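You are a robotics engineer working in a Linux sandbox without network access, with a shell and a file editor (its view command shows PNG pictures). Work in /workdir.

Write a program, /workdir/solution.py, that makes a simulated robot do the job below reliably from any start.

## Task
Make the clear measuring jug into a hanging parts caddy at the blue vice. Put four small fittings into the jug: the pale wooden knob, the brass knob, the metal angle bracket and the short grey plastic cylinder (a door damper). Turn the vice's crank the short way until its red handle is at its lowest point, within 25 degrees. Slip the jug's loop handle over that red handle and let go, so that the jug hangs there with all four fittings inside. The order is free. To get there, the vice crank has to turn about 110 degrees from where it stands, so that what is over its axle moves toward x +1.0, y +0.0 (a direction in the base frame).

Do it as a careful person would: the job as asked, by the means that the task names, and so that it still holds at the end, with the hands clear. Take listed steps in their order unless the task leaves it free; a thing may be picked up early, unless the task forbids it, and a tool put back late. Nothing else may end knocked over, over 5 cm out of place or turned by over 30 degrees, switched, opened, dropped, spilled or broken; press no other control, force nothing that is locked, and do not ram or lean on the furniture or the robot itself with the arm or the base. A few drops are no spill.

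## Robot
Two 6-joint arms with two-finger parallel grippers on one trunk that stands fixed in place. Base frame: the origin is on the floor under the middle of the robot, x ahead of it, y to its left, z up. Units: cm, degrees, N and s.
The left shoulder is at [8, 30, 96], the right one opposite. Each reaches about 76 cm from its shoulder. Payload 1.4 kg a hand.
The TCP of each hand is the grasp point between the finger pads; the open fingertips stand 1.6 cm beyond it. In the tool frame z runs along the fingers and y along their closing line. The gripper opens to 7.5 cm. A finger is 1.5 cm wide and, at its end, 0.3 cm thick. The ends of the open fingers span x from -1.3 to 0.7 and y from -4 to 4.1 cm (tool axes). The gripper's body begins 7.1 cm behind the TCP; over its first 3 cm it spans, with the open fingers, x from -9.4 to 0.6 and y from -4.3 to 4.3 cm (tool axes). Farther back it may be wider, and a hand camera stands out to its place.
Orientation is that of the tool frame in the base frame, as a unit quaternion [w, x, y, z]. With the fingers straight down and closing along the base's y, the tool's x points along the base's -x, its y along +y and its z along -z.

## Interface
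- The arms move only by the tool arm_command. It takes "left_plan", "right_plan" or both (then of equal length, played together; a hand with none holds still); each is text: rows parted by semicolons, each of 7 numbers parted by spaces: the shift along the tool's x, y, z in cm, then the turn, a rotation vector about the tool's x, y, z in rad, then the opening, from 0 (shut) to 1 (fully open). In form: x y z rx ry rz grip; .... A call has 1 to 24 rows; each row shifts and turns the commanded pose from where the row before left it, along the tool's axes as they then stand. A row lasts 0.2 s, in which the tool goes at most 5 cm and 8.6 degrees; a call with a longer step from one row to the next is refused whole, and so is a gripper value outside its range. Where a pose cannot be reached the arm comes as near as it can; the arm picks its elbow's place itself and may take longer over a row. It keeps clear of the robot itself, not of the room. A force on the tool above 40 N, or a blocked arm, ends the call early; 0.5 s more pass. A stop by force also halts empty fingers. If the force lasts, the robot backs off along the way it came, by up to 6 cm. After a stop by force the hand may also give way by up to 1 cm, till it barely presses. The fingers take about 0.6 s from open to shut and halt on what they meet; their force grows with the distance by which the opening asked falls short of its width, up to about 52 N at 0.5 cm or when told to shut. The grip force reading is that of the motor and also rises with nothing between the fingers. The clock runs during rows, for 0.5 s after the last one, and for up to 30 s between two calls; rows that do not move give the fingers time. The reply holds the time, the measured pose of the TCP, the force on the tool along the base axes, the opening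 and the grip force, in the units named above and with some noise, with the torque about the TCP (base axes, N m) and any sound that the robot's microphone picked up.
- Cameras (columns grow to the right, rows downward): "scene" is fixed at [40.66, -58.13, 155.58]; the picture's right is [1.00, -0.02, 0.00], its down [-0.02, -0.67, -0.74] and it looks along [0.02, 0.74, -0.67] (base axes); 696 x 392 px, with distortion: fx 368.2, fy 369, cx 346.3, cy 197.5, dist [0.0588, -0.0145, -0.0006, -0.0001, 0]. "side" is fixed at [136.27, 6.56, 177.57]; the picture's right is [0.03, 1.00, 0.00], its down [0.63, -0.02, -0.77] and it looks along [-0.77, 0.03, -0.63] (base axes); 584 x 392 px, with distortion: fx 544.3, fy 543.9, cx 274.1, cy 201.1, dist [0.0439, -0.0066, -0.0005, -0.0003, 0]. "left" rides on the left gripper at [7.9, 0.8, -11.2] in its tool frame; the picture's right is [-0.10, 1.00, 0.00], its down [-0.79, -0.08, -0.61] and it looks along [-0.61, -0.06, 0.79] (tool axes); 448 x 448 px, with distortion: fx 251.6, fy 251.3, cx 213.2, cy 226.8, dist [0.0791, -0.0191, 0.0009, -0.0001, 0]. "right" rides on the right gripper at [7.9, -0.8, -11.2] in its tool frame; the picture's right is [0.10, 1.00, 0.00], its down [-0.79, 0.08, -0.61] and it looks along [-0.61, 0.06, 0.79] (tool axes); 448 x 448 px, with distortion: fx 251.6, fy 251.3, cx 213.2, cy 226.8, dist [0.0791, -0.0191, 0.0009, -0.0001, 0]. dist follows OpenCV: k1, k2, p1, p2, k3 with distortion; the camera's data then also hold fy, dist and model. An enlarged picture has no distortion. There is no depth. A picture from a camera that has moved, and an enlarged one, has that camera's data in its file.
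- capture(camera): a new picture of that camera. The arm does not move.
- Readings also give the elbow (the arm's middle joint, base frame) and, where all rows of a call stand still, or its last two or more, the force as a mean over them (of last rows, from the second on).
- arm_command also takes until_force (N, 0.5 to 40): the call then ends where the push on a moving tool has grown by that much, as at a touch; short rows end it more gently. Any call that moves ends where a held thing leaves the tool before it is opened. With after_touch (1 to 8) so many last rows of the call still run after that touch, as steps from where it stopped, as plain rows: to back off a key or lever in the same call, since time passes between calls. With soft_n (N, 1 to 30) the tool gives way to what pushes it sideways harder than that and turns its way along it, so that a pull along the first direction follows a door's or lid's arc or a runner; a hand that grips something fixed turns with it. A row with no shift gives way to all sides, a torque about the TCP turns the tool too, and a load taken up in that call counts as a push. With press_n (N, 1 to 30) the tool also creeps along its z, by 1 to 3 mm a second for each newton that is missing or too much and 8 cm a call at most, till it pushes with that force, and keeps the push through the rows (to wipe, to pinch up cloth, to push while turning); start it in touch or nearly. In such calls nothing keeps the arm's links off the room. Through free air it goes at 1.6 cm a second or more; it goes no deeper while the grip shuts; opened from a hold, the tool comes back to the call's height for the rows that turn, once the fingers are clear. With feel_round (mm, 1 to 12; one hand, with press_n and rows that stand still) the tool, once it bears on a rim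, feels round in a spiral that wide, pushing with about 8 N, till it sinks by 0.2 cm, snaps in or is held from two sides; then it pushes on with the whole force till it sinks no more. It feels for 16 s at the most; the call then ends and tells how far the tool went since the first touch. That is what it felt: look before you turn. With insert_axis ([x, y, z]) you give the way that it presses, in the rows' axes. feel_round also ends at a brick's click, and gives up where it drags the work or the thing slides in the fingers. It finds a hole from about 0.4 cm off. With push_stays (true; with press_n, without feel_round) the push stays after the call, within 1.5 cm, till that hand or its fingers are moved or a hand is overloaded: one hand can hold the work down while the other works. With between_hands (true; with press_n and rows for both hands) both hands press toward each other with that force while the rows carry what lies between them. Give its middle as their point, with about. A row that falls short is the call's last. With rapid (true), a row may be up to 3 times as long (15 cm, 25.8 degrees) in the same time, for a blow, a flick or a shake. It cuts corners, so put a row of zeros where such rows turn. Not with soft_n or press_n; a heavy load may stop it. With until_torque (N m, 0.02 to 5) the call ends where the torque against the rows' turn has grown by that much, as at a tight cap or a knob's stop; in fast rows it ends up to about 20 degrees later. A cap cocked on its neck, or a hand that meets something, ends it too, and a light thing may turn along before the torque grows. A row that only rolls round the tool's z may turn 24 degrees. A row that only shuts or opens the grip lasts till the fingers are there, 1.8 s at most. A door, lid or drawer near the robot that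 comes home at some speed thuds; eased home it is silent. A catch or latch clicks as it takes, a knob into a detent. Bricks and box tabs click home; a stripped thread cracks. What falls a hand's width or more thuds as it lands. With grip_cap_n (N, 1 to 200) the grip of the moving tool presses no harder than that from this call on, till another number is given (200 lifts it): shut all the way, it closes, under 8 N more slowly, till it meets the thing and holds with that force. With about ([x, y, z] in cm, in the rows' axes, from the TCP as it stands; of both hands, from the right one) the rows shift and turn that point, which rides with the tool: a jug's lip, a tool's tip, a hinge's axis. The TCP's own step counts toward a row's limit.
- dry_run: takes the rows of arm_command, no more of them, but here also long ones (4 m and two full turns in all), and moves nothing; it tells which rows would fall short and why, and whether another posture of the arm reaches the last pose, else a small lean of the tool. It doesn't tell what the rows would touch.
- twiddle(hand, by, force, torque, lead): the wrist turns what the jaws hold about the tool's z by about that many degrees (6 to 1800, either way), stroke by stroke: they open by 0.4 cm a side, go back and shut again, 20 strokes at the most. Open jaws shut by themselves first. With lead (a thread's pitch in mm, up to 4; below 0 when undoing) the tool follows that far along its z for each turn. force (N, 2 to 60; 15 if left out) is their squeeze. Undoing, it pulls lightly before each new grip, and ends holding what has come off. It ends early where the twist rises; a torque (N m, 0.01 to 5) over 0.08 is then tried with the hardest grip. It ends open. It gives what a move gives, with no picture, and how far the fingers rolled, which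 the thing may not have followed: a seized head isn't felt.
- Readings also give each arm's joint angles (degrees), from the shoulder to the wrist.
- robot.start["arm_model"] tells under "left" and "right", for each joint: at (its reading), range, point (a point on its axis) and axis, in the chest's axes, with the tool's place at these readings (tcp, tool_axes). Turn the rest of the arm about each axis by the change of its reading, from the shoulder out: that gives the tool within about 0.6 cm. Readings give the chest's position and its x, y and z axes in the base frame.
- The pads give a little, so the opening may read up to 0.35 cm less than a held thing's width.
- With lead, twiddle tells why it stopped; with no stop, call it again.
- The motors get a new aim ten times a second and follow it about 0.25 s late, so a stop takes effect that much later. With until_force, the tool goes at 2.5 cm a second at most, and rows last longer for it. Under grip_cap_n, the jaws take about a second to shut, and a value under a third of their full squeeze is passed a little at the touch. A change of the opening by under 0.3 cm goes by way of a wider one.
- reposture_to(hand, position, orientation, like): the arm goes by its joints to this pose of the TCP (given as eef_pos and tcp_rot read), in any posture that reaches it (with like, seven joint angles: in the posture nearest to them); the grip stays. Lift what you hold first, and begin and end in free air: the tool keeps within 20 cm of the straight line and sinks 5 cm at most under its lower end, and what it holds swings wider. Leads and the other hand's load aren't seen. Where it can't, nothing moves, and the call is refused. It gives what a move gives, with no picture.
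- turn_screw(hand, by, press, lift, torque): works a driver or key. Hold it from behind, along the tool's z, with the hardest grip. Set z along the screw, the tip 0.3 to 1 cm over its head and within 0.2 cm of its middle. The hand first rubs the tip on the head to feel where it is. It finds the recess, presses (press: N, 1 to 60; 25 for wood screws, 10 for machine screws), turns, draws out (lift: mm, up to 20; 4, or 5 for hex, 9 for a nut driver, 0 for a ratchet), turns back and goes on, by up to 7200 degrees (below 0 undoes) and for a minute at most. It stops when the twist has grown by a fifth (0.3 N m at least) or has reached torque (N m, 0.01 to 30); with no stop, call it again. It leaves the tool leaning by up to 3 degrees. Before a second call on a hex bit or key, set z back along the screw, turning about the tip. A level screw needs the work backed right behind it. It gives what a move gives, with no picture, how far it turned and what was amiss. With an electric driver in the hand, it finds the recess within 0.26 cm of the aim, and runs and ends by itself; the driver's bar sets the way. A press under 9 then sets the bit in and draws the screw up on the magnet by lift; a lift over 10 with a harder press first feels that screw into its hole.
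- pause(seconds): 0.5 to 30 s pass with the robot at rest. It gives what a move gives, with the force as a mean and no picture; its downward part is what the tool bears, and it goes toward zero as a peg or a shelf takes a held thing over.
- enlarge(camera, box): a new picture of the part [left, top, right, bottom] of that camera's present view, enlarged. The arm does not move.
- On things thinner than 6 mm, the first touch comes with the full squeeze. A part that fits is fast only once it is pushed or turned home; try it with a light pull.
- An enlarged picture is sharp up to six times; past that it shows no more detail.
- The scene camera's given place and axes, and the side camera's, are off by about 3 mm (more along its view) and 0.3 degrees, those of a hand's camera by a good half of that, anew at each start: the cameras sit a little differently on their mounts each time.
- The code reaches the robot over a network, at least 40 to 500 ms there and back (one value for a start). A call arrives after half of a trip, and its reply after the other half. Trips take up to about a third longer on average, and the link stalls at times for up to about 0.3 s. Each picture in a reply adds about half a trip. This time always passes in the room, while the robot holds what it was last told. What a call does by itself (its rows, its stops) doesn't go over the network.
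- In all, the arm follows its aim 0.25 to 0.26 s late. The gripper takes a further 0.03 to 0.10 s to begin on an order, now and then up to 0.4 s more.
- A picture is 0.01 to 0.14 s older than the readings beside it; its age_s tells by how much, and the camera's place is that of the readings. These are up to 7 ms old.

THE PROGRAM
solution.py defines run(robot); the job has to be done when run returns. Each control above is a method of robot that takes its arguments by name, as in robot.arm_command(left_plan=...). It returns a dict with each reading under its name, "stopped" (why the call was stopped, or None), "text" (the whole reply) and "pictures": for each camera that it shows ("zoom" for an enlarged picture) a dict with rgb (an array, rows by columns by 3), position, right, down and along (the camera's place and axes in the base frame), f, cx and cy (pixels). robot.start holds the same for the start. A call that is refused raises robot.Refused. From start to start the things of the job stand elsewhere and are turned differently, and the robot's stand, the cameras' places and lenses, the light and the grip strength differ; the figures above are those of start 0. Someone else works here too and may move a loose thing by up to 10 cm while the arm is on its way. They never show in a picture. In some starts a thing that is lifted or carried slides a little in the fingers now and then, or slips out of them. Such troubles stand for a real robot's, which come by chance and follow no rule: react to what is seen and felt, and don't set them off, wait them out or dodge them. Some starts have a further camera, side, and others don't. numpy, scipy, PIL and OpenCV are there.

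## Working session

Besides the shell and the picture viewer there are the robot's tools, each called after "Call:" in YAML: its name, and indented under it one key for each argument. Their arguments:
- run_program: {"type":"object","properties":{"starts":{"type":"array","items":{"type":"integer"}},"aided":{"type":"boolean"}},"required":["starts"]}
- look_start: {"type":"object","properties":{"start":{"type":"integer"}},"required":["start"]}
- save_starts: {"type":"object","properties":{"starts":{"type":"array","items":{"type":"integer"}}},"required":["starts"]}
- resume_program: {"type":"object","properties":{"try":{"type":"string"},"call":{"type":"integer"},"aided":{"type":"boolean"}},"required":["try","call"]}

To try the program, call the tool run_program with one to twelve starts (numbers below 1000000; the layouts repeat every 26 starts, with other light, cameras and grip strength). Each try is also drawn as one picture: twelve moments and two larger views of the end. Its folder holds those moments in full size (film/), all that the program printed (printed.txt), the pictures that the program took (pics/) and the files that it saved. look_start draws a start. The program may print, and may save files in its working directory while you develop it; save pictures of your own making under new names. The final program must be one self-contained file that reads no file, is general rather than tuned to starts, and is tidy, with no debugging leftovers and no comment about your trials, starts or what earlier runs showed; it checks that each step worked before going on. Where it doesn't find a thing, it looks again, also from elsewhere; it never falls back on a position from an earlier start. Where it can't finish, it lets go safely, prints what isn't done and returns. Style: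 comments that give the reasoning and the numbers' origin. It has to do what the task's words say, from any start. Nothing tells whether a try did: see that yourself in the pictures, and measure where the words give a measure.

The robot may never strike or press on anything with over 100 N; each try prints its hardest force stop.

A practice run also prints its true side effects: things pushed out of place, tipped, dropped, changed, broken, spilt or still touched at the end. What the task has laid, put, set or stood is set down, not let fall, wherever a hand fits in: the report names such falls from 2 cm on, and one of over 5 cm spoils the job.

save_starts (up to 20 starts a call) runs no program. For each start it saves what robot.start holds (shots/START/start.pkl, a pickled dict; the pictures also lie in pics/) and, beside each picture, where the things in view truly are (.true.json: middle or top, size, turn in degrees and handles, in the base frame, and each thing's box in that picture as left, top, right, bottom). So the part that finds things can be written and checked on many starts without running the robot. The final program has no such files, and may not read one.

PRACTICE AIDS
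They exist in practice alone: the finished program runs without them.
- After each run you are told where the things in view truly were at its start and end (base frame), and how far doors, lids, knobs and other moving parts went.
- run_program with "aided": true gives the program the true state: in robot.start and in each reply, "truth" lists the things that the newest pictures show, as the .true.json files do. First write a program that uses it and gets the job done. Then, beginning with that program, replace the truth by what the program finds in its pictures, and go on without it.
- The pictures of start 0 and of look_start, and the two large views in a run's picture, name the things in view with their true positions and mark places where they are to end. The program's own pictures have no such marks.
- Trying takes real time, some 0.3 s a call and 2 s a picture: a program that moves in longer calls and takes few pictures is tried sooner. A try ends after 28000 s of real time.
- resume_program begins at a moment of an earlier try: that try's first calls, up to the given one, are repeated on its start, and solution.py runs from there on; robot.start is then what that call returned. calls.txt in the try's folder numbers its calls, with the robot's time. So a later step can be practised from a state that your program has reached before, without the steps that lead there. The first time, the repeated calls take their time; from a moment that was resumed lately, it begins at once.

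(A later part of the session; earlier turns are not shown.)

```bash
cd /workdir && cat mk.sh && wc -l src/*.py && cat src/a_geom.py src/b_shapes.py
```

```text
#!/bin/sh
cd /workdir && cat src/[a-y]*.py src/z_log.py "$@" > solution.py && python3 -m py_compile solution.py
  167 src/a_geom.py
  260 src/b_shapes.py
  196 src/c_view.py
  111 src/d1_vice.py
  173 src/d2_things.py
  347 src/e_arm.py
  187 src/f_job.py
  439 src/g_steps.py
   74 src/z_log.py
 1954 total
"""Make the measuring jug into a parts caddy that hangs on the vice's crank.

Order of work: find the vice, turn its crank, put the four fittings into the
standing jug, carry the jug by its rim to the crank and hang it there.

Poses are 4 x 4 matrices, lengths cm, angles degrees. All planning is done in
the bench frame: its origin is at bench height under the crank's axle, y runs
along the axle into the vice, z up. The hands' readings are some degrees off,
so each hand calibrates itself on the vice whenever its camera sees it.
"""
import itertools
import math

import cv2
import numpy as np
from scipy.sparse.csgraph import dijkstra
from scipy.spatial import ConvexHull
from scipy.spatial.distance import cdist
from scipy.spatial.transform import Rotation

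X, Y, Z = range(3)
EYE = np.eye(4)
inv = np.linalg.inv
RANDOM = np.random.default_rng(0)


class Trouble(Exception):
    """A step cannot be done as things stand."""


# ---------------------------------------------------------------- poses
# These take arrays as well, so that many candidates are handled at once.

def length(v):
    return np.linalg.norm(v, axis=-1)


def unit(v):
    return v / (length(v)[..., None] + 1e-12)


def wrap(angle):
    return (angle + 180) % 360 - 180


def heading(v):
    return np.degrees(np.arctan2(v[..., Y], v[..., X]))


def grid(*ranges):
    """All combinations of the ranges' values, as one flat array per range."""
    return [a.ravel() for a in np.meshgrid(*ranges, indexing="ij")]


def shift(x=0.0, y=0.0, z=0.0):
    offset = np.stack(np.broadcast_arrays(x, y, z), -1)
    pose = np.tile(EYE, offset.shape[:-1] + (1, 1))
    pose[..., :3, 3] = offset
    return pose


def turn(axis, angle):
    pose = np.tile(EYE, np.shape(angle) + (1, 1))
    i, j = (axis + 1) % 3, (axis + 2) % 3
    pose[..., i, i] = pose[..., j, j] = np.cos(np.radians(angle))
    pose[..., j, i] = np.sin(np.radians(angle))
    pose[..., i, j] = -pose[..., j, i]
    return pose


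def stand(x, y, yaw):
    """Pose of a thing that stands on the bench."""
    return shift(x, y) @ turn(Z, yaw)


def motion(v):
    """Pose from a shift and a rotation vector; amount() is the reverse."""
    pose = shift(*v[:3])
    pose[:3, :3] = Rotation.from_rotvec(v[3:], degrees=True).as_matrix()
    return pose


def amount(pose):
    return np.r_[pose[:3, 3], Rotation.from_matrix(pose[:3, :3]).as_rotvec(degrees=True)]


def between(a, b, part):
    return a @ motion(part * amount(inv(a) @ b))


def apart(a, b):
    """Distance and angle between two poses."""
    step = amount(inv(a) @ b)
    return length(step[:3]), length(step[3:])


def spot(pose):
    return pose[..., :3, 3]


def rotate(pose, vectors):
    return vectors @ np.swapaxes(pose[..., :3, :3], -1, -2)


def carry(pose, points):
    """Points (n x 3) of a pose's own frame, in the outer frame."""
    return rotate(pose, points) + spot(pose)[..., None, :]


def slant(pose):
    """Angle between a pose's z and the vertical."""
    return np.degrees(np.arccos(np.clip(pose[..., Z, Z], -1, 1)))


def derivative(function, x):
    at = function(x)
    return np.stack([(function(x + 1e-3 * e) - at) / 1e-3 for e in np.eye(len(x))], -1)


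# ---------------------------------------------------------------- arm kinematics
# Link lengths and ranges are those of robot.start["arm_model"]. Side is +1
# for the left arm and -1 for the right one, which is its mirror image.

DOWN = turn(Y, 180)                     # fingers down, closing along y
UPPER_ARM, WRIST_LINK = 26.4, 7.4
FOREARM = np.array([24.5, 0, 6.0])
WRIST_TO_TCP = np.array([4.4, 0, 16.62])
ELBOW_STRAIGHT = math.degrees(math.atan2(FOREARM[Z], FOREARM[X]))
JOINT_LOW = np.array([-148, -88, ELBOW_STRAIGHT + 8, -88, 2, -118])
JOINT_HIGH = np.array([173, 118, 175, 88, 178, 118])


def forward(joints, side):
    """Frames of elbow, forearm's end, wrist and tool, in the base frame."""
    q = np.moveaxis(joints, -1, 0)
    shoulder = shift(6, 30 * side, 96) @ turn(Z, -side * q[0]) @ shift(2) @ turn(Y, q[1])
    elbow = shoulder @ shift(z=UPPER_ARM) @ turn(Y, q[2] - 90)
    link = elbow @ shift(*FOREARM) @ turn(Y, q[3] - 90)
    wrist = link @ shift(z=-WRIST_LINK) @ turn(X, side * (q[4] - 90))
    return elbow, link, wrist, wrist @ turn(Z, side * q[5]) @ DOWN @ shift(*WRIST_TO_TCP)


def backward(tool, side):
    """Joint angles, elbow up, for a tool pose in the base frame; NaN out of reach."""
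    wrist = spot(tool @ shift(*-WRIST_TO_TCP)) - [6, 30 * side, 96]
    azimuth = heading(wrist)
    in_plane = turn(Z, -azimuth) @ tool
    swing = np.degrees(np.arcsin(np.clip(in_plane[..., Y, Z], -1, 1)))
    pitch = (np.degrees(np.arctan2(in_plane[..., X, Z], in_plane[..., Z, Z])) + 60) % 360 - 60
    roll = heading((turn(X, -swing) @ turn(Y, 180 - pitch) @ in_plane @ DOWN)[..., X])
    out = length(wrist[..., :2]) - 2 - WRIST_LINK * np.sin(np.radians(pitch))
    up = wrist[..., Z] - WRIST_LINK * np.cos(np.radians(pitch))
    forearm = length(FOREARM)
    cosine = (out ** 2 + up ** 2 - UPPER_ARM ** 2 - forearm ** 2) / (2 * UPPER_ARM * forearm)
    bend = np.arccos(np.where(np.abs(cosine) < 1, cosine, np.nan))
    shoulder = np.degrees(np.arctan2(out, up)
                          - np.arctan2(forearm * np.sin(bend), UPPER_ARM + forearm * cosine))
    elbow = np.degrees(bend) + ELBOW_STRAIGHT
    return np.stack([-side * azimuth, shoulder, elbow, pitch - shoulder - elbow,
                     90 + side * swing, side * roll], -1)


def leeway(joints):
    """Degrees to the nearest joint limit; negative where a pose is out of reach."""
    return np.nan_to_num(np.minimum(joints - JOINT_LOW, JOINT_HIGH - joints).min(-1), nan=-99)


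# ---------------------------------------------------------------- shapes
# All sizes were measured in enlarged pictures of the things.

COMPASS = unit(np.array([d for d in itertools.product((-1, 0, 1), repeat=3) if any(d)]))
FAR = 5.0                               # clearances beyond this are all alike


class Solid:
    """A convex body: an obstacle, a screen for the view, or a source of edges."""

    def __init__(self, points, crease=50):
        self.points = np.asarray(points, float)
        hull = ConvexHull(self.points)
        self.faces = np.unique(hull.equations.round(4), axis=0)
        # Bevel planes make the largest plane distance a close bound on the true one.
        bevels = np.c_[COMPASS, -(self.points @ COMPASS.T).max(0)]
        self.planes = np.r_[self.faces, bevels].astype(np.float32)
        self.low, self.high = self.points.min(0), self.points.max(0)
        face, corner = np.nonzero(hull.neighbors > np.arange(len(hull.neighbors))[:, None])
        normals = hull.equations[np.stack([face, hull.neighbors[face, corner]], 1), :3]
        flat = (normals[:, 0] * normals[:, 1]).sum(1)
        ends = hull.simplices[face[:, None], (corner[:, None] + [1, 2]) % 3]
        self.edges, self.normals = self.points[ends[flat < 0.9995]], normals[flat < 0.9995]
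        self.sharp = flat[flat < 0.9995] < math.cos(math.radians(crease))

    def distance(self, points):
        return (self.planes[:, :3] @ points.T + self.planes[:, 3:]).max(0)

    def hides(self, points, eye):
        """Whether the line from a point to the eye passes through the body."""
        height = points @ self.faces[:, :3].T + self.faces[:, 3] + 0.08
        rate = (eye - points) @ self.faces[:, :3].T
        crossing = -height / np.where(np.abs(rate) < 1e-9, 1e-9, rate)
        enters = np.where(rate <= -1e-9, crossing, 0).max(-1).clip(0)
        return enters < np.where(rate > -1e-9, crossing, 1).min(-1).clip(None, 1)


def box(x0, x1, y0, y1, z0, z1, bevel=0.0):
    b = bevel
    corners = np.stack(grid([x0 + b, x1 - b], [y0 + b, y1 - b], [z0 + b, z1 - b]), 1)
    return (corners[:, None] + b * COMPASS).reshape(-1, 3) if b else corners


def lathe(axis, *profile, sides=20):
    """Points of a turned body from (radius, place along the axis) pairs."""
    angles = np.arange(sides) * 2 * np.pi / sides
    points = [[r * math.cos(a), r * math.sin(a), h] for r, h in profile for a in angles]
    return np.roll(points, (axis + 1) % 3, axis=1)


def chain(points, spacing):
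    """Points strung along a polyline."""
    points = np.asarray(points, float)
    legs = [np.linspace(a, b, math.ceil(length((b - a)[:3]) / spacing), endpoint=False)
            for a, b in zip(points, points[1:])]
    return np.concatenate(legs + [points[-1:]])


def hidden(points, eye, solids):
    return np.any([s.hides(points, eye) for s in solids], axis=0)


def clockwise(points, ways, eye, inward):
    """Edge directions turned so that the eye sees the body on their right."""
    return ways * np.sign((np.cross(points - eye, ways) * inward).sum(-1))[..., None]


def outline(solids, eye, spacing):
    """Points and directions along the silhouettes and sharp edges that the eye sees."""
    found = []
    for solid in solids:
        start, run = solid.edges[:, 0], solid.edges[:, 1] - solid.edges[:, 0]
        facing = np.einsum("ijk,ik->ij", solid.normals, eye - start) > 0
        shown = (facing[:, 0] != facing[:, 1]) | (facing[:, 0] & solid.sharp)
        ends = np.cumsum(length(run) * shown)
        along = np.arange(spacing / 2, ends[-1], spacing)
        edge = np.searchsorted(ends, along)
        ways = unit(run[edge])
        points = solid.edges[edge, 1] - ways * (ends[edge] - along)[:, None]
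        ways = clockwise(points, ways, eye, solid.points.mean(0) - points)
        others = [s for s in solids if s is not solid]
        free = ~hidden(points, eye, others) if others else np.ones(len(points), bool)
        found.append(np.c_[points, ways][free])
    found = np.concatenate(found)
    return found[:, :3], found[:, 3:]


def clearance(balls, radii, obstacles):
    """Least gap between balls (... x n x 3) and obstacles, FAR at the most."""
    points = balls.reshape(-1, 3).astype(np.float32)
    radius = np.broadcast_to(radii, balls.shape[:-1]).ravel()
    gap = np.full(len(points), FAR)
    x, y, z = points.T.copy()
    for thing in obstacles:
        low, high = thing.low - FAR - radii.max(), thing.high + FAR + radii.max()
        near = np.nonzero((x > low[X]) & (x < high[X]) & (y > low[Y]) & (y < high[Y])
                          & (z > low[Z]) & (z < high[Z]))[0]
        if len(near):
            gap[near] = np.minimum(gap[near], thing.distance(points[near]) - radius[near])
    return gap.reshape(balls.shape[:-1]).min(-1)


# The vice, bolted to a corner of the bench.
BENCH_HEIGHT = 86.0                     # over the floor
BENCH_FRONT, BENCH_END = -15.92, 6.04   # x and y of the two edges at that corner
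BENCH_BACK, BENCH_WALL = 16.5, 68.0     # where the boring machine and the wall begin
AXLE_HEIGHT, CRANK_RADIUS = 5.2, 6.0
PEG_RADIUS, PEG_TIP, PEG_ROOT = 1.07, -8.73, -1.94   # the peg is the crank's red handle
CRANK_START = 70.0                      # from the top toward +x: the task's 110 short of 180


def jaw(*profile):
    return Solid([[x, y, z] for x in (-5.92, 5.92) for y, z in profile], crease=25)


VICE = [Solid(box(-7.46, 7.46, 6.94, 24.9, 0, 1.69, 0.4)),
        Solid(box(-3.49, 3.49, 10.99, 23.84, 1.2, 8.41, 0.6)),
        jaw((10.98, 8.58), (16.81, 8.58), (12.94, 13.44), (10.98, 13.44)),
        jaw((2.92, 7.87), (8.16, 7.87), (8.16, 13.44), (6.3, 13.44)),
        Solid(box(2.48, 3.56, 2.82, 6.73, 2.58, 8)),
        Solid(box(-3.56, -2.48, 2.82, 6.73, 2.58, 8)),
        Solid(box(-2.15, 2.15, -0.06, 12, 3.01, 7.39))]
BOLTS = [Solid(lathe(Z, (0.82, 1), (0.82, 2.24), sides=6) + [x, y, 0])
         for x in (-5.53, 5.53) for y in (9.4, 22.41)]
BENCH_TOP = Solid(box(BENCH_FRONT, 60, BENCH_END, 90, -2.42, 0))
ROOM = [Solid(box(BENCH_FRONT, 60, BENCH_END - 1, 90, -80, -2.42)),     # drawers with handles
        Solid(box(BENCH_BACK, 60, BENCH_END, 90, 0, 70)),
        Solid(box(-90, 60, BENCH_WALL, 90, -80, 90))]
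CRANK_PARTS = [lathe(Y, (1.39, -2.7), (1.39, -0.36)),
               lathe(Z, (0.51, -4), (0.51, CRANK_RADIUS)) + [0, -1.79, 0],
               lathe(Y, (1.27, -3.01), (1.27, -0.74)) + [0, 0, -4.8],
               lathe(Y, (PEG_RADIUS - 0.3, PEG_TIP), (PEG_RADIUS, PEG_TIP + 0.3),
                     (PEG_RADIUS, PEG_ROOT)) + [0, 0, CRANK_RADIUS]]


def crank_pose(angle):
    return shift(z=AXLE_HEIGHT) @ turn(Y, angle)


def crank_solids(angle):
    """Hub, arm, counterweight and, last, the peg."""
    return [Solid(carry(crank_pose(angle), part)) for part in CRANK_PARTS]


def peg_spot(angle, y):
    return spot(crank_pose(angle) @ shift(0, y, CRANK_RADIUS))


# The jug: origin in the middle of its foot, x toward the handle.
JUG_HEIGHT, JUG_FOOT, JUG_RIM = 14.5, 5.05, 5.95
HANDLE = np.array([[5.7, 0, 13.35], [8.45, 0, 13.3], [9.58, 0, 12.0], [9.3, 0, 3.6]])   # its axis
HANDLE_DEPTH, HANDLE_WIDTH = 1.14, 2.2
SPOUT = np.array([[a, 1.22 * math.exp(-(a / 17.4) ** 2)] for a in range(-32, 33, 4)])   # angle, bulge


def jug_radius(height):
    return JUG_FOOT + (JUG_RIM - JUG_FOOT) * np.clip(height / JUG_HEIGHT, 0, 1)


class JugWall:
    """The jug's thin wall as an obstacle, hollow so that fingers can go inside."""

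    def __init__(self, pose):
        self.into = inv(pose)
        corners = carry(pose, box(-JUG_RIM, JUG_RIM, -JUG_RIM, JUG_RIM, 0, JUG_HEIGHT))
        self.low, self.high = corners.min(0), corners.max(0)

    def distance(self, points):
        x, y, z = carry(self.into, points).T
        off_wall = np.abs(np.hypot(x, y) - jug_radius(z) + 0.15)
        return np.hypot(off_wall, (np.abs(z - JUG_HEIGHT / 2) - JUG_HEIGHT / 2).clip(0)) - 0.15


def jug_obstacles(pose):
    """Spout, handle and, last, the wall."""
    parts = [box(-7.2, -5.5, -1.8, 1.8, 12, JUG_HEIGHT), box(5.8, 10.1, -1, 1, 3.5, 14)]
    return [Solid(carry(pose, part)) for part in parts] + [JugWall(pose)]


def jug_balls():
    """The jug as a load: rows of x, y, z, radius."""
    rings = [lathe(Z, (jug_radius(z) - 1, z), sides=14) for z in (1, 5, 9.5, JUG_HEIGHT - 1)]
    body = np.concatenate(rings + [[[-6.2, 0, JUG_HEIGHT - 1]], chain(HANDLE, 1.5)])
    return np.c_[body, np.ones(len(body))]


class Rest:
    """One way in which a fitting can lie on the bench, and how to pinch it then.

    A grip is (x, y, height of the fingertips, directions of the closing line,
    width held, largest lean of the closing line), all in the resting frame.
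    """

    def __init__(self, parts, grips, pose=EYE, symmetry=360):
        parts = [carry(pose, part) for part in parts]
        every = np.concatenate(parts)
        middle = (every.min(0) + every.max(0)) / 2
        self.parts = [part - [middle[X], middle[Y], every[:, Z].min()] for part in parts]
        self.solids = [Solid(part) for part in self.parts]
        self.grips, self.symmetry = grips, symmetry
        corners = np.concatenate(self.parts)
        corners = corners[np.unique((corners @ COMPASS.T).argmax(0))]
        self.balls = np.c_[corners, np.zeros(len(corners))]     # as a load


KNOB = [lathe(Z, (1.45, 0), (1.7, 0.3), (1.7, 0.65), (0.7, 1.4)), lathe(Z, (0.68, 1.2), (0.68, 2.6))]
DAMPER = [box(-3.1, 1.4, -0.8, 0.8, 0, 1.4, 0.25), lathe(X, (0.35, 1.2), (0.35, 3.1), sides=12) + [0, 0, 0.7]]
BRACKET = [box(-2, 2, -1.5, 1.5, 0, 0.2), box(-2, -1.8, -1.5, 1.5, 0, 4)]
# The first rest is the usual one; a fitting that has slipped may lie in the others.
KNOB_RESTS = [Rest(KNOB, [(0, 0, 1.4, range(0, 180, 15), 1.3, 12)], symmetry=1),
              Rest(KNOB, [(-0.5, 0, 0.8, [90], 3.4, 10), (0.8, 0, 0.3, [90], 1.3, 10)], turn(Y, 117))]
# The wooden and the brass knob have one shape and both go in, so they need not be told apart.
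RESTS = {"first knob": KNOB_RESTS,
         "second knob": KNOB_RESTS,
         "damper": [Rest(DAMPER, [(x, 0, 0.3, [90], 1.6, 16) for x in (-1.6, -0.8, 0.2)])],
         "bracket": [Rest(BRACKET, [(-1.8, 0, 1.6, [90], 3.0, 8), (-1.9, 0, 2.4, [0], 0.2, 12)]),
                     Rest(BRACKET, [(0.3, 1.9, 1.2, [90], 0.2, 12), (-1.9, -0.3, 1.2, [0], 0.2, 12)],
                          turn(X, 90)),
                     Rest(BRACKET, [(0, 0, 1.2, [90], 3.0, 8)], turn(Y, 135), symmetry=180)]}


class Fitting:
    def __init__(self, name, rest, pose):
        self.name, self.rest, self.pose = name, rest, pose
        self.solids = [Solid(carry(pose, part)) for part in rest.parts]


# The hand, in the tool frame. A finger is a triangular plate, thin at the tip;
# its rim is given as x, z and the thickness there.
FINGERTIP, FINGER_EDGE, FULL_OPENING = 1.6, 0.7, 7.5
FINGER_RIM = np.array([[0.7, -5.8, 2.55], [0.7, -4.7, 2.55], [0.7, -1.2, 0.9], [0.7, 1.6, 0.3],
                       [-0.5, 1.6, 0.3], [-3.3, -1.2, 0.9], [-6.0, -3.6, 2.1],
                       [-9.4, -4.8, 2.55], [-9.4, -5.8, 2.55]])


def finger_points(rim, opening, side):
    x, z, thickness = np.tile(rim, (2, 1)).T
    thickness[:len(rim)] = 0
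    return np.stack([x, side * (opening / 2 + thickness), z], 1)


def hand_parts(opening):
    """Corner points of the convex pieces of the hand that its own camera sees."""
    pieces = [FINGER_RIM[2:6], FINGER_RIM[[0, 1, 2, 5, 6]], FINGER_RIM[[0, 1, 6, 7, 8]]]
    return [finger_points(piece, opening, side) for piece in pieces for side in (1, -1)] + [
        box(-9.4, 0.7, -4.3, 4.3, -8.2, -5.8), lathe(Z, (3, -8), (3, -14), sides=8) - [4.4, 0, 0]]


def hand_balls(opening):
    """The hand as rows of x, y, z, radius: fingers, rails, motor, wrist and camera."""
    rim = np.r_[chain(FINGER_RIM[1:-1], 1.0), [[-1.5, -2.5, 1.5], [-3.5, -4.5, 2.5]]]
    fingers = np.concatenate([finger_points(rim, opening, side) for side in (1, -1)])
    rails = [[x, y, -7, 1.45] for x, y in
             ((-8.2, -3.1), (-0.5, -3.1), (-0.5, 3.1), (-8.2, 3.1), (-8.2, -3.1))]
    return np.concatenate([np.c_[fingers, np.zeros(len(fingers))], chain(rails, 1.6),
                           chain([[-4.4, 0, -9, 3.1], [-4.4, 0, -17, 3.5]], 2.7),
                           chain([[-1, 0, -11.9, 0.8], [7, 0, -11.9, 0.8]], 1.4),
                           [[-8, 0, -9.2, 1.8], [8.7, 0, -11.7, 2.2]]])
```

```bash
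cd /workdir && cat src/e_arm.py
```

```text
# ---------------------------------------------------------------- moving an arm

# The joints are soft (N m per radian) and stop short of their aim by their
# friction (degrees), which grows with the hand's lever about them (per cm).
# All were read off the gap between command and reading.
STIFFNESS = np.array([80, 80, 80, 10, 10, 10])
FRICTION = np.array([0.2, 0.1, 0.1, 0.28, 0.3, 0.27])
FRICTION_RISE = np.array([0, 0.017, 0.015, 0.025, 0.025, 0])
HAND_CENTRE = np.array([-3, 0, -10])
# Spread of what the readings may be off by: the joints' zeros, the arm's place,
# and the camera's place and aim on its mount (the task gives those two).
ERROR_SPREAD = np.r_[[1.8] * 6, [1.0] * 3, [0.17] * 3, [0.2] * 3]
# What these errors leave unexplained in a single picture's camera pose.
PICTURE_SPREAD = np.diag(np.r_[[0.12] * 3, [0.2] * 3] ** 2)
TRAVEL_GAP = 3.0                        # clearance on the way between places
BRISK, GENTLE = 3.0, 0.8                # cm a row; a row lasts 0.2 s
NO_LOAD = np.zeros((0, 4))


class Stopped(Trouble):
    """A move ended early, on a force or because the load left the fingers."""


class Arm:
    """One arm with its camera. Joint angles and poses here are true ones."""

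    def __init__(self, robot, name, bench):
        self.robot, self.name = robot, name
        self.side = 1 if name == "left" else -1
        self.base = inv(bench)
        self.errors, self.spread = np.zeros(15), np.diag(ERROR_SPREAD ** 2)
        self.calibrated = False
        self.reply = robot.start
        self.command = self.reading()
        self.drag = np.zeros(6)         # how far each joint's command leads it against friction
        self.opening = FULL_OPENING
        self.load = NO_LOAD             # balls of what it holds, in the tool frame
        self.mass, self.mass_centre = 0.0, np.zeros(3)
        picture = robot.start["pictures"][name]
        self.mount = inv(self.reading()) @ camera_pose(picture)
        self.frame = picture["rgb"].shape[1::-1]

    def reading(self):
        w, *xyz = self.reply[self.name + "_tcp_rot"]
        pose = shift(*self.reply[self.name + "_eef_pos"])
        pose[:3, :3] = Rotation.from_quat([*xyz, w]).as_matrix()
        return pose

    def width(self):
        return self.reply[self.name + "_opening"]

    def joints(self):
        return backward(self.reading(), self.side) + self.errors[:6]

    def root(self):
        return self.base @ shift(*self.errors[6:9])

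    def shoulder(self):
        return spot(self.root() @ shift(6, 30 * self.side, 96))

    def tool(self, joints=None):
        return self.root() @ forward(self.joints() if joints is None else joints, self.side)[-1]

    def solve(self, tool):
        return backward(inv(self.root()) @ tool, self.side)

    def balls(self, joints, opening=None, load=None):
        """Centres and radii of balls that fill forearm, hand and load."""
        elbow, link, wrist, tool = (self.root() @ f for f in forward(joints, self.side))
        parts = np.linspace(0, 1, 6)[:, None]
        forearm = spot(elbow)[..., None, :] * (1 - parts) + spot(link)[..., None, :] * parts
        own = np.r_[hand_balls(self.opening if opening is None else opening),
                    self.load if load is None else load]
        # The wrist's motor stands out ahead of it by 10 cm.
        motor = carry(link, np.array([[3, 0, -3], [5.5, 0, -7], [8, 0, -7]]))
        centres = [forearm, motor, spot(wrist)[..., None, :], carry(tool, own[:, :3])]
        return np.concatenate(centres, -2), np.r_[[4.5] * 6, [4.0] * 4, own[:, 3]]

    def gap(self, joints, obstacles, opening=None, load=None):
        """Clearance from the obstacles, and of the camera from its own forearm."""
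        centres, radii = self.balls(joints, opening, load)
        camera = spot(self.tool(joints) @ self.mount)[..., None, :]
        return np.minimum(clearance(centres, radii, obstacles),
                          length(centres[..., :6, :] - camera).min(-1) - 6.5)

    def assess(self, tools, obstacles, opening=None, load=None):
        """Joint leeway and clearance for tool poses (n x stages x 4 x 4), the worst stage's."""
        joints = self.solve(tools)
        free = leeway(joints).min(-1)
        gap = np.full(len(tools), -FAR)
        reached = np.nonzero(free > 3)[0]
        for first in range(0, len(reached), 300):
            some = reached[first:first + 300]
            gap[some] = self.gap(joints[some], obstacles, opening, load).min(-1)
        return free, gap

    def as_obstacles(self, tool=None):
        """This arm as the other one has to see it, now or at another tool pose."""
        centres, radii = self.balls(self.joints() if tool is None else self.solve(tool))
        shells = centres[:, None] + radii[:, None, None] * COMPASS
        shoulder = self.shoulder() + 6 * COMPASS
        groups = [np.r_[shells[0], shoulder], shells[:6], shells[5:]]
        return [Solid(group.reshape(-1, 3).round(1)) for group in groups]

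    def as_screens(self, tool):
        """What of this arm can hide things from a camera, with the tool at a pose."""
        hand = [Solid(carry(tool, part)) for part in hand_parts(self.width())]
        return hand + self.as_obstacles(tool)[:2]

    def send(self, commands):
        """Command poses, as read, in calls of 24 rows at the most."""
        for first in range(0, len(commands), 24):
            rows, last = [], self.command
            for pose in commands[first:first + 24]:
                step = amount(inv(last) @ pose)
                row = [*step[:3], *np.radians(step[3:]), self.opening / FULL_OPENING]
                rows.append(" ".join(f"{value:.5f}" for value in row))
                last = pose
            try:
                self.reply = self.robot.arm_command(**{self.name + "_plan": ";".join(rows)})
            except self.robot.Refused as refusal:
                raise Trouble(f"the {self.name} arm refused a move: {refusal}") from None
            self.command = last
            if self.reply["stopped"]:
                self.command, self.drag = self.reading(), np.zeros(6)
                if self.width() < 0.1:
                    self.hold()
                raise Stopped(f"the {self.name} arm stopped: {self.reply['stopped']}")

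    def levers(self, joints, point):
        """How far a point of the hand sinks (cm) for each radian of each joint."""
        probes = joints[..., None, :] + np.r_[np.zeros((1, 6)), 0.1 * np.eye(6)]
        height = spot(self.tool(probes) @ shift(*point))[..., Z]
        return (height[..., :1] - height[..., 1:]) / math.radians(0.1)

    def sag(self, joints):
        """Degrees by which each kg of load pulls the joints from their command."""
        return np.degrees(9.81 * self.levers(joints, self.mass_centre) / 100 / STIFFNESS)

    def friction(self, joints):
        return FRICTION + FRICTION_RISE * np.abs(self.levers(joints, HAND_CENTRE)) * (1 + self.mass)

    def strain(self):
        """Degrees by which the joints stand short of their command."""
        return backward(self.command, self.side) - backward(self.reading(), self.side)

    def weigh(self):
        """The mass that the hand bears, from how far the joints sag after a move."""
        sag, trust = self.sag(self.joints()), 1 / self.friction(self.joints()) ** 2
        return float(-(trust * sag * (self.strain() - self.drag)).sum() / (trust * sag ** 2).sum())

    def follow(self, path, speed):
        """Run through joint angles that begin where the arm is, easing in and out."""
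        knots = np.arange(len(path))
        fine = np.stack([np.interp(np.linspace(0, knots[-1], 200), knots, q)
                         for q in np.transpose(path)], 1)
        # Each joint's command leads it against friction, on the side that it last moved to.
        drags = [self.drag]
        for step, friction in zip(np.diff(fine, axis=0), self.friction(fine)):
            drags.append((drags[-1] + 1.5 * step).clip(-friction, friction))
        aims = fine - self.errors[:6] + drags - self.mass * self.sag(fine)
        # Fade the standing command out, so that the move starts without a jump.
        aims += (backward(self.command, self.side) - aims[0]) * np.linspace(1, 0, len(fine))[:, None]
        poses = forward(aims, self.side)[-1]
        steps = inv(poses[:-1]) @ poses[1:]
        turns = np.degrees(Rotation.from_matrix(steps[:, :3, :3]).magnitude())
        rows = np.maximum(length(spot(steps)) / speed, turns / min(7.5, 3 * speed))
        rows = np.r_[0, np.cumsum(rows + 1e-9)]
        count = math.ceil(rows[-1]) + 2
        pace = np.cumsum(np.minimum(np.arange(1, count + 1), np.arange(count, 0, -1)).clip(0, 3))
        marks = np.interp(pace / pace[-1] * rows[-1], rows, np.arange(len(poses)))
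        whole = marks.astype(int).clip(0, len(poses) - 2)
        self.drag = drags[-1]
        self.send([between(poses[i], poses[i + 1], m - i) for i, m in zip(whole, marks)])

    def slide(self, goal, speed=GENTLE):
        """Move the tool on a straight line."""
        start = self.tool()
        path = self.solve(np.array([between(start, goal, p) for p in np.linspace(0, 1, 12)]))
        if leeway(path[1:]).min() < -2:
            raise Trouble(f"the {self.name} arm cannot reach there")
        self.follow(path, speed)

    def nudge(self, goal):
        """A short move that keeps the lead which the command has now; returns the miss."""
        joints, aim = self.joints(), self.solve(goal)
        if leeway(aim) < -2:
            raise Trouble(f"the {self.name} arm cannot reach there")
        short, friction = aim - joints, self.friction(joints)
        # A joint that has to turn back must first be led across its friction.
        held = np.sign(short) * (self.strain() + self.mass * self.sag(joints))
        slack = (0.8 * friction - held).clip(0, 1.6 * friction) * (short / 0.15).clip(-1, 1)
        self.drag = (self.drag + slack).clip(-friction, friction)
        step = amount(inv(self.tool()) @ goal)
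        rows = 2 + math.ceil(max(length(step[:3]) / 0.5, length(step[3:]) / 2))
        parts = (1 - np.cos(np.linspace(0, np.pi, rows + 1)[1:, None])) / 2
        self.send(forward(backward(self.command, self.side) + parts * (short + slack), self.side)[-1])
        return length(spot(goal) - spot(self.tool()))

    def settle(self, goal, tolerance=0.15):
        """Lead the command on until the soft joints have brought the tool to the goal."""
        for _ in range(4):
            distance, angle = apart(self.tool(), goal)
            if distance < tolerance and angle < 1.2:
                break
            self.nudge(goal)

    def grip(self, opening):
        self.opening = opening
        self.send([self.command] * 3)

    def hold(self, load=NO_LOAD, mass=0.0):
        """Note what the hand now holds: balls in the tool frame, and its mass."""
        self.load, self.mass = load, mass
        self.mass_centre = load[:, :3].mean(0) if len(load) else np.zeros(3)

    def route(self, goal, obstacles, allowed=None):
        """Joint-space corners of a free way to goal (joint angles): a lazy road map."""
        ends = np.array([self.joints(), goal])
        end_spots, end_gaps = spot(self.tool(ends)), self.gap(ends, obstacles)

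        def free(joints):
            # Close to the ends the way may be as tight as the ends are themselves.
            tools = self.tool(joints)
            need = (end_gaps - 0.3 + 0.25 * cdist(spot(tools), end_spots)).min(1)
            fine = self.gap(joints, obstacles) >= need.clip(None, TRAVEL_GAP)
            return fine & allowed(tools) if allowed else fine

        def leg_free(a, b):
            return free(np.linspace(a, b, int(np.abs(b - a).max() / 1.5) + 3)).all()

        if leg_free(*ends):
            return ends
        for count in (300, 1200):
            parts, scatter = RANDOM.uniform(0, 1, (2, count, 1))
            nodes = ends[0] + parts.round(1) * (ends[1] - ends[0])
            nodes += scatter * RANDOM.normal(0, [20, 30, 30, 25, 15, 15], (count, 6))
            nodes = nodes[leeway(nodes) > 4]
            nodes = np.r_[ends, nodes[free(nodes)]]
            cost = cdist(nodes, nodes, "seuclidean", V=np.array([1, 1, 1, 3, 3, 6.0]))
            cost = 10 + cost + cost ** 2 / 150
            checked = set()
            for _ in range(count):
                before = dijkstra(cost, indices=0, return_predecessors=True)[1]
                way = [1]
                while way[0] > 0:
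                    way.insert(0, before[way[0]])
                if way[0] < 0:
                    break
                for leg in zip(way, way[1:]):
                    if leg not in checked and not leg_free(*nodes[list(leg)]):
                        cost[leg] = cost[leg[::-1]] = np.inf
                        break
                    checked.add(leg)
                else:
                    return nodes[way]
        raise Trouble(f"the {self.name} arm has no free way")

    def travel(self, goal, obstacles, speed=BRISK, allowed=None):
        corners = self.route(self.solve(goal), obstacles, allowed)
        for corner in corners[1:]:
            self.follow([self.joints(), corner], speed)

    def camera(self, read, errors):
        """True camera pose for a camera pose as read."""
        joints = backward(read @ inv(self.mount), self.side) + errors[:6]
        tool = self.base @ shift(*errors[6:9]) @ forward(joints, self.side)[-1]
        return tool @ self.mount @ motion(errors[9:])

    def look(self):
        """A picture from this hand; the vice in it, if any, refines the calibration."""
        self.send([self.command])       # lets the arm come to rest, and renews the readings
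        picture = self.robot.enlarge(camera=self.name, box=[0, 0, *self.frame])["pictures"]["zoom"]
        read = camera_pose(picture)
        view = View(picture, self.camera(read, self.errors))
        tool = view.camera @ inv(self.mount)
        parts = hand_parts(self.width()) + [self.load[:, :3]] * (len(self.load) > 0)
        view.free[view.cover([carry(tool, part) for part in parts], 5)] = 0
        self.calibrate(view, read)
        return view

    def calibrate(self, view, read):
        """Kalman update of the reading errors from where the vice shows in a view."""
        guess = view.camera
        slope = derivative(lambda e: amount(inv(guess) @ self.camera(read, e)), self.errors)
        spread = slope @ self.spread @ slope.T + PICTURE_SPREAD
        points, ways = vice_edges(view.eye)
        if view.sees(points).sum() < 60:
            return

        def place(x):
            # To shift the camera by x is to shift the vice the other way.
            return guess @ inv(motion(x)) @ inv(guess)

        x, information, quality = align([view], vice_edges, place, spread, (8, 6, 4, 3, 3))
        if quality < 0.75:
            # It may be farther off: try aims within 8 degrees and fit from the best few.
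            steps = np.arange(-8, 8.1, 1)
            aims = np.stack(grid([0], [0], [0], steps, steps, steps[2:-2:2]), 1)
            poses = guess @ turn(Z, -aims[:, 5]) @ turn(Y, -aims[:, 4]) @ turn(X, -aims[:, 3])
            merit = view.evidence(carry(poses @ inv(guess), points[::2]),
                                  view.normals(points[::2], ways[::2]), 3)
            fits = [align([view], vice_edges, place, spread, (14, 10, 8, 6, 4, 3, 3), start)
                    for start in aims[np.argsort(-merit)[:12:3]]]
            x, information, quality = max(fits + [(x, information, quality)], key=lambda f: f[2])
        self.quality = quality
        if quality < 0.6 or x @ inv(spread) @ x > 40:
            return
        view.camera = guess @ motion(x)
        view.calibrated = self.calibrated = True
        # The fit has weighed picture against prediction; this passes it on to the errors.
        gain = self.spread @ slope.T @ inv(spread)
        self.errors = self.errors + gain @ x
        self.spread = self.spread - gain @ (spread - inv(inv(spread) + information)) @ gain.T

    def viewpoint(self, targets, obstacles, screens, distance, steep, unlike=(), across=(0, 0, 0)):
        """A tool pose from which the camera sees the most of targets (points).

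        Steep is the range of elevations, unlike holds earlier eyes to keep away
        from, and across is a direction that should not point at the camera.
        """
        middle, count = targets.mean(0), 12000
        elevation = RANDOM.uniform(*steep, count)
        cameras = (shift(*middle) @ turn(Z, RANDOM.uniform(0, 360, count)) @ turn(Y, 90 + elevation)
                   @ shift(z=-distance * RANDOM.uniform(0.85, 1.25, count))
                   @ turn(Z, RANDOM.uniform(0, 360, count))
                   # The fingers fill the picture's lower half, so aim with the upper one.
                   @ turn(X, -RANDOM.uniform(10, 26, count)) @ turn(Y, RANDOM.uniform(-15, 15, count)))
        tools = cameras @ inv(self.mount)
        usable = np.nonzero(leeway(self.solve(tools)) > 8)[0][:500]
        usable = usable[self.gap(self.solve(tools[usable]), obstacles) > TRAVEL_GAP]
        if not len(usable):
            raise Trouble(f"the {self.name} hand has nowhere to look from")
        cameras, tools = cameras[usable], tools[usable]
        local = carry(inv(cameras), targets)
        across, down = np.moveaxis(local[..., :2] / local[..., 2:].clip(1), -1, 0)
        # The picture spans 0.8 either way; the fingertips stand at -0.14.
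        shown = (np.abs(across) < 0.76) & (down > -0.8) & (down < -0.14 + 0.5 * (across ** 2))
        shown &= ~hidden(targets, spot(cameras)[:, None], screens)
        merit = 4 * shown.mean(1) - length(self.solve(tools) - self.joints()) / 300
        sides = unit(spot(cameras) - middle)
        merit -= 3 * (sides @ across) ** 2
        for eye in unlike:
            merit += 2 * length(sides - unit(eye - middle)).clip(None, 0.5)
        return tools[merit.argmax()]
```

```bash
cd /workdir && cat src/f_job.py
```

```text
# ---------------------------------------------------------------- planning

TORSO = [box(-14, 14, -40, 40, 78, 91), box(-10, 5, -7, 7, 0, 170)]      # in the base frame
HOVER = 5.5                             # height over a grip from which the hand looks again
RIM_OPENING = 3.6                       # leaves 1.6 cm of play on either side of the jug's wall
# The peg's centre in the jug's frame: midway between wall and handle while it
# slides in, and in the handle's corner once the jug hangs.
PEG_SLOT, PEG_SEAT = np.array([7.25, 0, 10.3]), np.array([7.95, 0, 11.75])
HANG_Y = -5.0                           # where along the peg the handle is to rest
HANG_TILT = 50.0                        # at this the filled jug's weight is under the peg


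def rim_grips():
    """Tool poses in the jug's frame that pinch its wall, clear of handle and spout."""
    around, flip, tilt = grid(np.r_[45:151:15, -150:-44:15], (90, -90), range(0, 71, 10))
    # As deep as the gripper's rails allow, which come down on the rim as the hand tilts.
    height = JUG_HEIGHT - np.interp(tilt, (50, 70), (1.7, 0.5))
    flare = math.degrees(math.atan2(JUG_RIM - JUG_FOOT, JUG_HEIGHT))
    # The triangle of finger that overlaps the wall is to touch it with its middle.
    ahead = np.interp(tilt, (0, 50, 70), (-1.2, 0.5, 1.0))
    return (turn(Z, around) @ shift(jug_radius(height) - 0.15, 0, height) @ turn(Y, flare)
            @ turn(Z, flip) @ shift(ahead) @ turn(Y, -tilt) @ DOWN)


def comfort(free, gap, enough):
    """0 for poses with ample joint leeway and clearance, down to -inf for unusable ones."""
    merit = np.minimum(free, 15) / 15 + np.minimum(gap, 2.5 * enough) / (2.5 * enough) - 2
    return np.where((free > 4) & (gap > enough), merit, -np.inf)


class Workplace:
    """What is known to stand where, and the plans that follow from it."""

    def __init__(self, robot, bench):
        self.robot, self.bench = robot, bench
        self.arms = [Arm(robot, name, bench) for name in ("left", "right")]
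        self.fixed = VICE + BOLTS + ROOM + [BENCH_TOP] + [
            Solid(carry(inv(bench), part)) for part in TORSO]
        self.crank = CRANK_START
        self.jug = None                 # its pose, once found
        self.fittings = {}              # those found on the bench, by name

    def other(self, arm):
        return self.arms[1 - self.arms.index(arm)]

    def obstacles(self, arm, crank=True, jug=True, but=None):
        found = self.fixed + self.other(arm).as_obstacles()
        if crank:
            found += crank_solids(self.crank)
        if jug and self.jug is not None:
            found += jug_obstacles(self.jug)
        elif jug:
            # Until the jug is found it may stand anywhere beyond the vice.
            found.append(Solid(box(BENCH_FRONT - 2, BENCH_BACK, 25, BENCH_WALL, 0, JUG_HEIGHT)))
        return found + [solid for name, fitting in self.fittings.items() if name != but
                        for solid in fitting.solids]

    def crank_stroke(self, arm):
        """Merit and tool poses of the best stroke that pushes the peg round to the bottom.

        The shut fingers' straight edge pushes; the hand tips down as the peg
        sinks, so that the edge keeps facing roughly along the peg's path.
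        """
        angles = np.linspace(self.crank, 180, 9)
        first, last, skew, y = grid(range(40, 91, 10), range(25, 66, 10), range(-50, 51, 10), (-7, -6))
        tilt = np.linspace(first, last, len(angles), axis=1)
        tools = (shift(*np.moveaxis(peg_spot(angles, y[:, None]), -1, 0)) @ turn(Y, -tilt) @ DOWN
                 @ turn(X, skew[:, None]) @ shift(-FINGER_EDGE - PEG_RADIUS, 0, 0.6))
        merit = comfort(*arm.assess(tools[:, :1] @ shift(-2, 0, -2), self.obstacles(arm), 0), 0.7)
        rest = self.obstacles(arm, crank=False)
        for k, angle in enumerate(angles):
            stage = arm.assess(tools[:, k:k + 1], rest + crank_solids(angle)[:-1], 0)
            merit = np.minimum(merit, comfort(*stage, 0.7))
        merit -= np.abs(180 - angles - tilt).max(1) / 40 + np.abs(skew) / 100
        return merit.max(), tools[merit.argmax()]

    def fitting_grip(self, arm, fitting):
        """The best pinch on a fitting: merit, tool pose, opening to come with, width to hold."""
        # The fingertips may go nearer to the bench than to anything else.
        obstacles = [o for o in self.obstacles(arm, but=fitting.name) if o is not BENCH_TOP]
        obstacles.append(Solid(BENCH_TOP.points - [0, 0, 0.8]))
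        best = (-np.inf, None, None, None)
        for x, y, height, closing, width, most_lean in fitting.rest.grips:
            closing, flip, tilt, lean = grid(closing, (90, -90), range(-20, 46, 5),
                                             np.linspace(-most_lean, most_lean, 5))
            aims = turn(Z, closing + flip) @ turn(X, lean) @ turn(Y, -tilt) @ DOWN
            pad = spot(aims @ shift(-0.2, 0, FINGERTIP - 0.7))
            tips = np.concatenate([finger_points(FINGER_RIM[3:5], width, s) for s in (1, -1)])
            lowest = carry(aims, tips)[..., Z].min(1)
            tools = fitting.pose @ shift(x - pad[:, X], y - pad[:, Y], height - lowest) @ aims
            stages = shift(z=np.array([0, 3, HOVER])) @ tools[:, None]
            for play in (2.0, 1.3):
                merit = comfort(*arm.assess(stages, obstacles, width + play, NO_LOAD), 0.45)
                # A thin plate in the fingers does not show in the opening, so it ranks lower.
                merit -= np.abs(lean) / 25 + np.abs(tilt - 15) / 60 + (2 - play) + 0.4 * (width < 1)
                if merit.max() > best[0]:
                    best = merit.max(), tools[merit.argmax()], width + play, width
        return best

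    def way_in(self, arm, opening, load):
        """Tool poses over the jug and as deep in it as the hand goes, or None if out of reach."""
        count = 20000
        x, y = RANDOM.normal(0, 1.8, (2, count))
        z, tilt, swing, roll, slope = RANDOM.uniform(
            (9, 0, -35, -100, 0), (15, 75, 35, 100, 0.7), (count, 5)).T
        middle = spot(self.jug)
        outward = turn(Z, heading(middle - arm.shoulder()) + swing)
        deep = shift(middle[X] + x, middle[Y] + y, z) @ outward @ turn(Y, -tilt) @ DOWN @ turn(Z, roll)
        out = (outward @ turn(Y, -slope * tilt))[:, :3, Z]
        out *= ((JUG_HEIGHT + HOVER - z) / out[:, Z])[:, None]
        steps = out[:, None] * np.linspace(1, 0, 6)[:, None]
        stages = shift(*np.moveaxis(steps, -1, 0)) @ deep[:, None]
        inside = length(carry(inv(self.jug) @ deep, load[:, :3])[..., :2]).max(1) < JUG_FOOT - 0.8
        usable = np.nonzero(inside & (leeway(arm.solve(stages[:, ::5])).min(1) > 5))[0]
        usable = usable[np.argsort(z[usable])]
        obstacles = self.obstacles(arm)
        for first in range(0, len(usable), 500):
            some = usable[first:first + 500]
            some = some[arm.assess(stages[some, -1:], obstacles, opening, load)[1] > 0.9]
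            merit = comfort(*arm.assess(stages[some], obstacles, opening, load), 0.9) - z[some] / 2
            if np.isfinite(merit).any():
                return stages[some[merit.argmax()], ::5]
        return None

    def hanging_poses(self, tilt, yaw):
        """Jug poses (... x 3): beside the peg's tip, slid on, and seated."""
        pegs = peg_spot(self.crank, np.array([PEG_TIP - 4.3, HANG_Y, HANG_Y]))
        return (shift(*pegs.T) @ turn(Z, yaw[..., None]) @ turn(Y, -tilt[..., None])
                @ shift(*-np.array([PEG_SLOT, PEG_SLOT, PEG_SEAT]).T))

    def ways_to_hang(self, arm, grips):
        """For each grip the merit and the jug poses of the best way to hang the jug with it."""
        tilt, yaw = grid(np.arange(HANG_TILT - 25, HANG_TILT + 1, 5), (-8, 0, 8))
        poses = self.hanging_poses(tilt, yaw)
        # A fourth stage is the open hand drawn out along the jug's axis.
        tools = np.concatenate([poses, poses[:, -1:] @ shift(z=5)], 1) @ grips[:, None, None]
        free, gap = arm.assess(tools.reshape(-1, 4, 4, 4), self.obstacles(arm, jug=False),
                               RIM_OPENING, NO_LOAD)
        merit = comfort(free, gap, 1.0).reshape(len(grips), -1)
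        merit -= (HANG_TILT - tilt) / 20 + np.abs(yaw) / 25
        return merit.max(1), poses[merit.argmax(1)]

    def pinch_merits(self, arm, jugs, grips):
        """Merits (jug poses x grips) of taking or leaving the standing jug."""
        tools = shift(z=np.array([0, HOVER])) @ (jugs[:, None] @ grips)[:, :, None]
        free, gap = arm.assess(tools.reshape(-1, 2, 4, 4), self.obstacles(arm, jug=False),
                               RIM_OPENING, NO_LOAD)
        # A hand tilted by over 50 degrees has less of the wall between its fingers.
        return comfort(free, gap, 1.2).reshape(len(jugs), -1) - (130 - slant(grips)).clip(0) / 25

    def jug_places(self):
        """Random poses in which the jug would stand free on the bench."""
        x, y, yaw = RANDOM.uniform((BENCH_FRONT + 6.5, 30, 0), (8, 58, 360), (2000, 3)).T
        places, balls = stand(x, y, yaw), jug_balls()
        free = clearance(carry(places, balls[:, :3]), balls[:, 3], VICE + ROOM[1:]) > 1.5
        for fitting in self.fittings.values():
            # The hand still has to get at it.
            free &= length(spot(places) - spot(fitting.pose)) > 17
        return places[free][:500]

    def plan_jug(self, hang=True):
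        """What to do next with the jug: arm, grip, and a place to stand it or None to hang it.

        Where the handle points the wrong way for any grip that could also hang
        the jug, it is first stood elsewhere. Each such move counts against a plan.
        """
        grips = rim_grips()
        hanging = np.array([self.ways_to_hang(arm, grips)[0] for arm in self.arms])
        take = np.array([self.pinch_merits(arm, self.jug[None], grips)[0] for arm in self.arms])
        direct = take + hanging if hang else np.full(take.shape, -np.inf)
        total, places = direct, self.jug_places()
        if direct.max() < -1.2 and len(places):
            leave = np.array([self.pinch_merits(arm, places, grips) for arm in self.arms])
            reach = np.min([length(spot(places) - arm.shoulder()) for arm in self.arms], axis=0)
            onward = hanging
            for _ in range(3):
                worth = (leave + onward[:, None]).max((0, 2)) - 1.0 - (reach - 45).clip(0) / 15
                by_place = leave + worth[:, None]
                onward = np.maximum(hanging, by_place.max(1))
            total = np.maximum(direct, take + by_place.max(1))
        if not np.isfinite(total.max()):
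            raise Trouble("no hand can take the jug")
        a, g = np.unravel_index(total.argmax(), total.shape)
        place = None if total[a, g] == direct[a, g] else places[by_place[a, :, g].argmax()]
        return self.arms[a], grips[g], place
```

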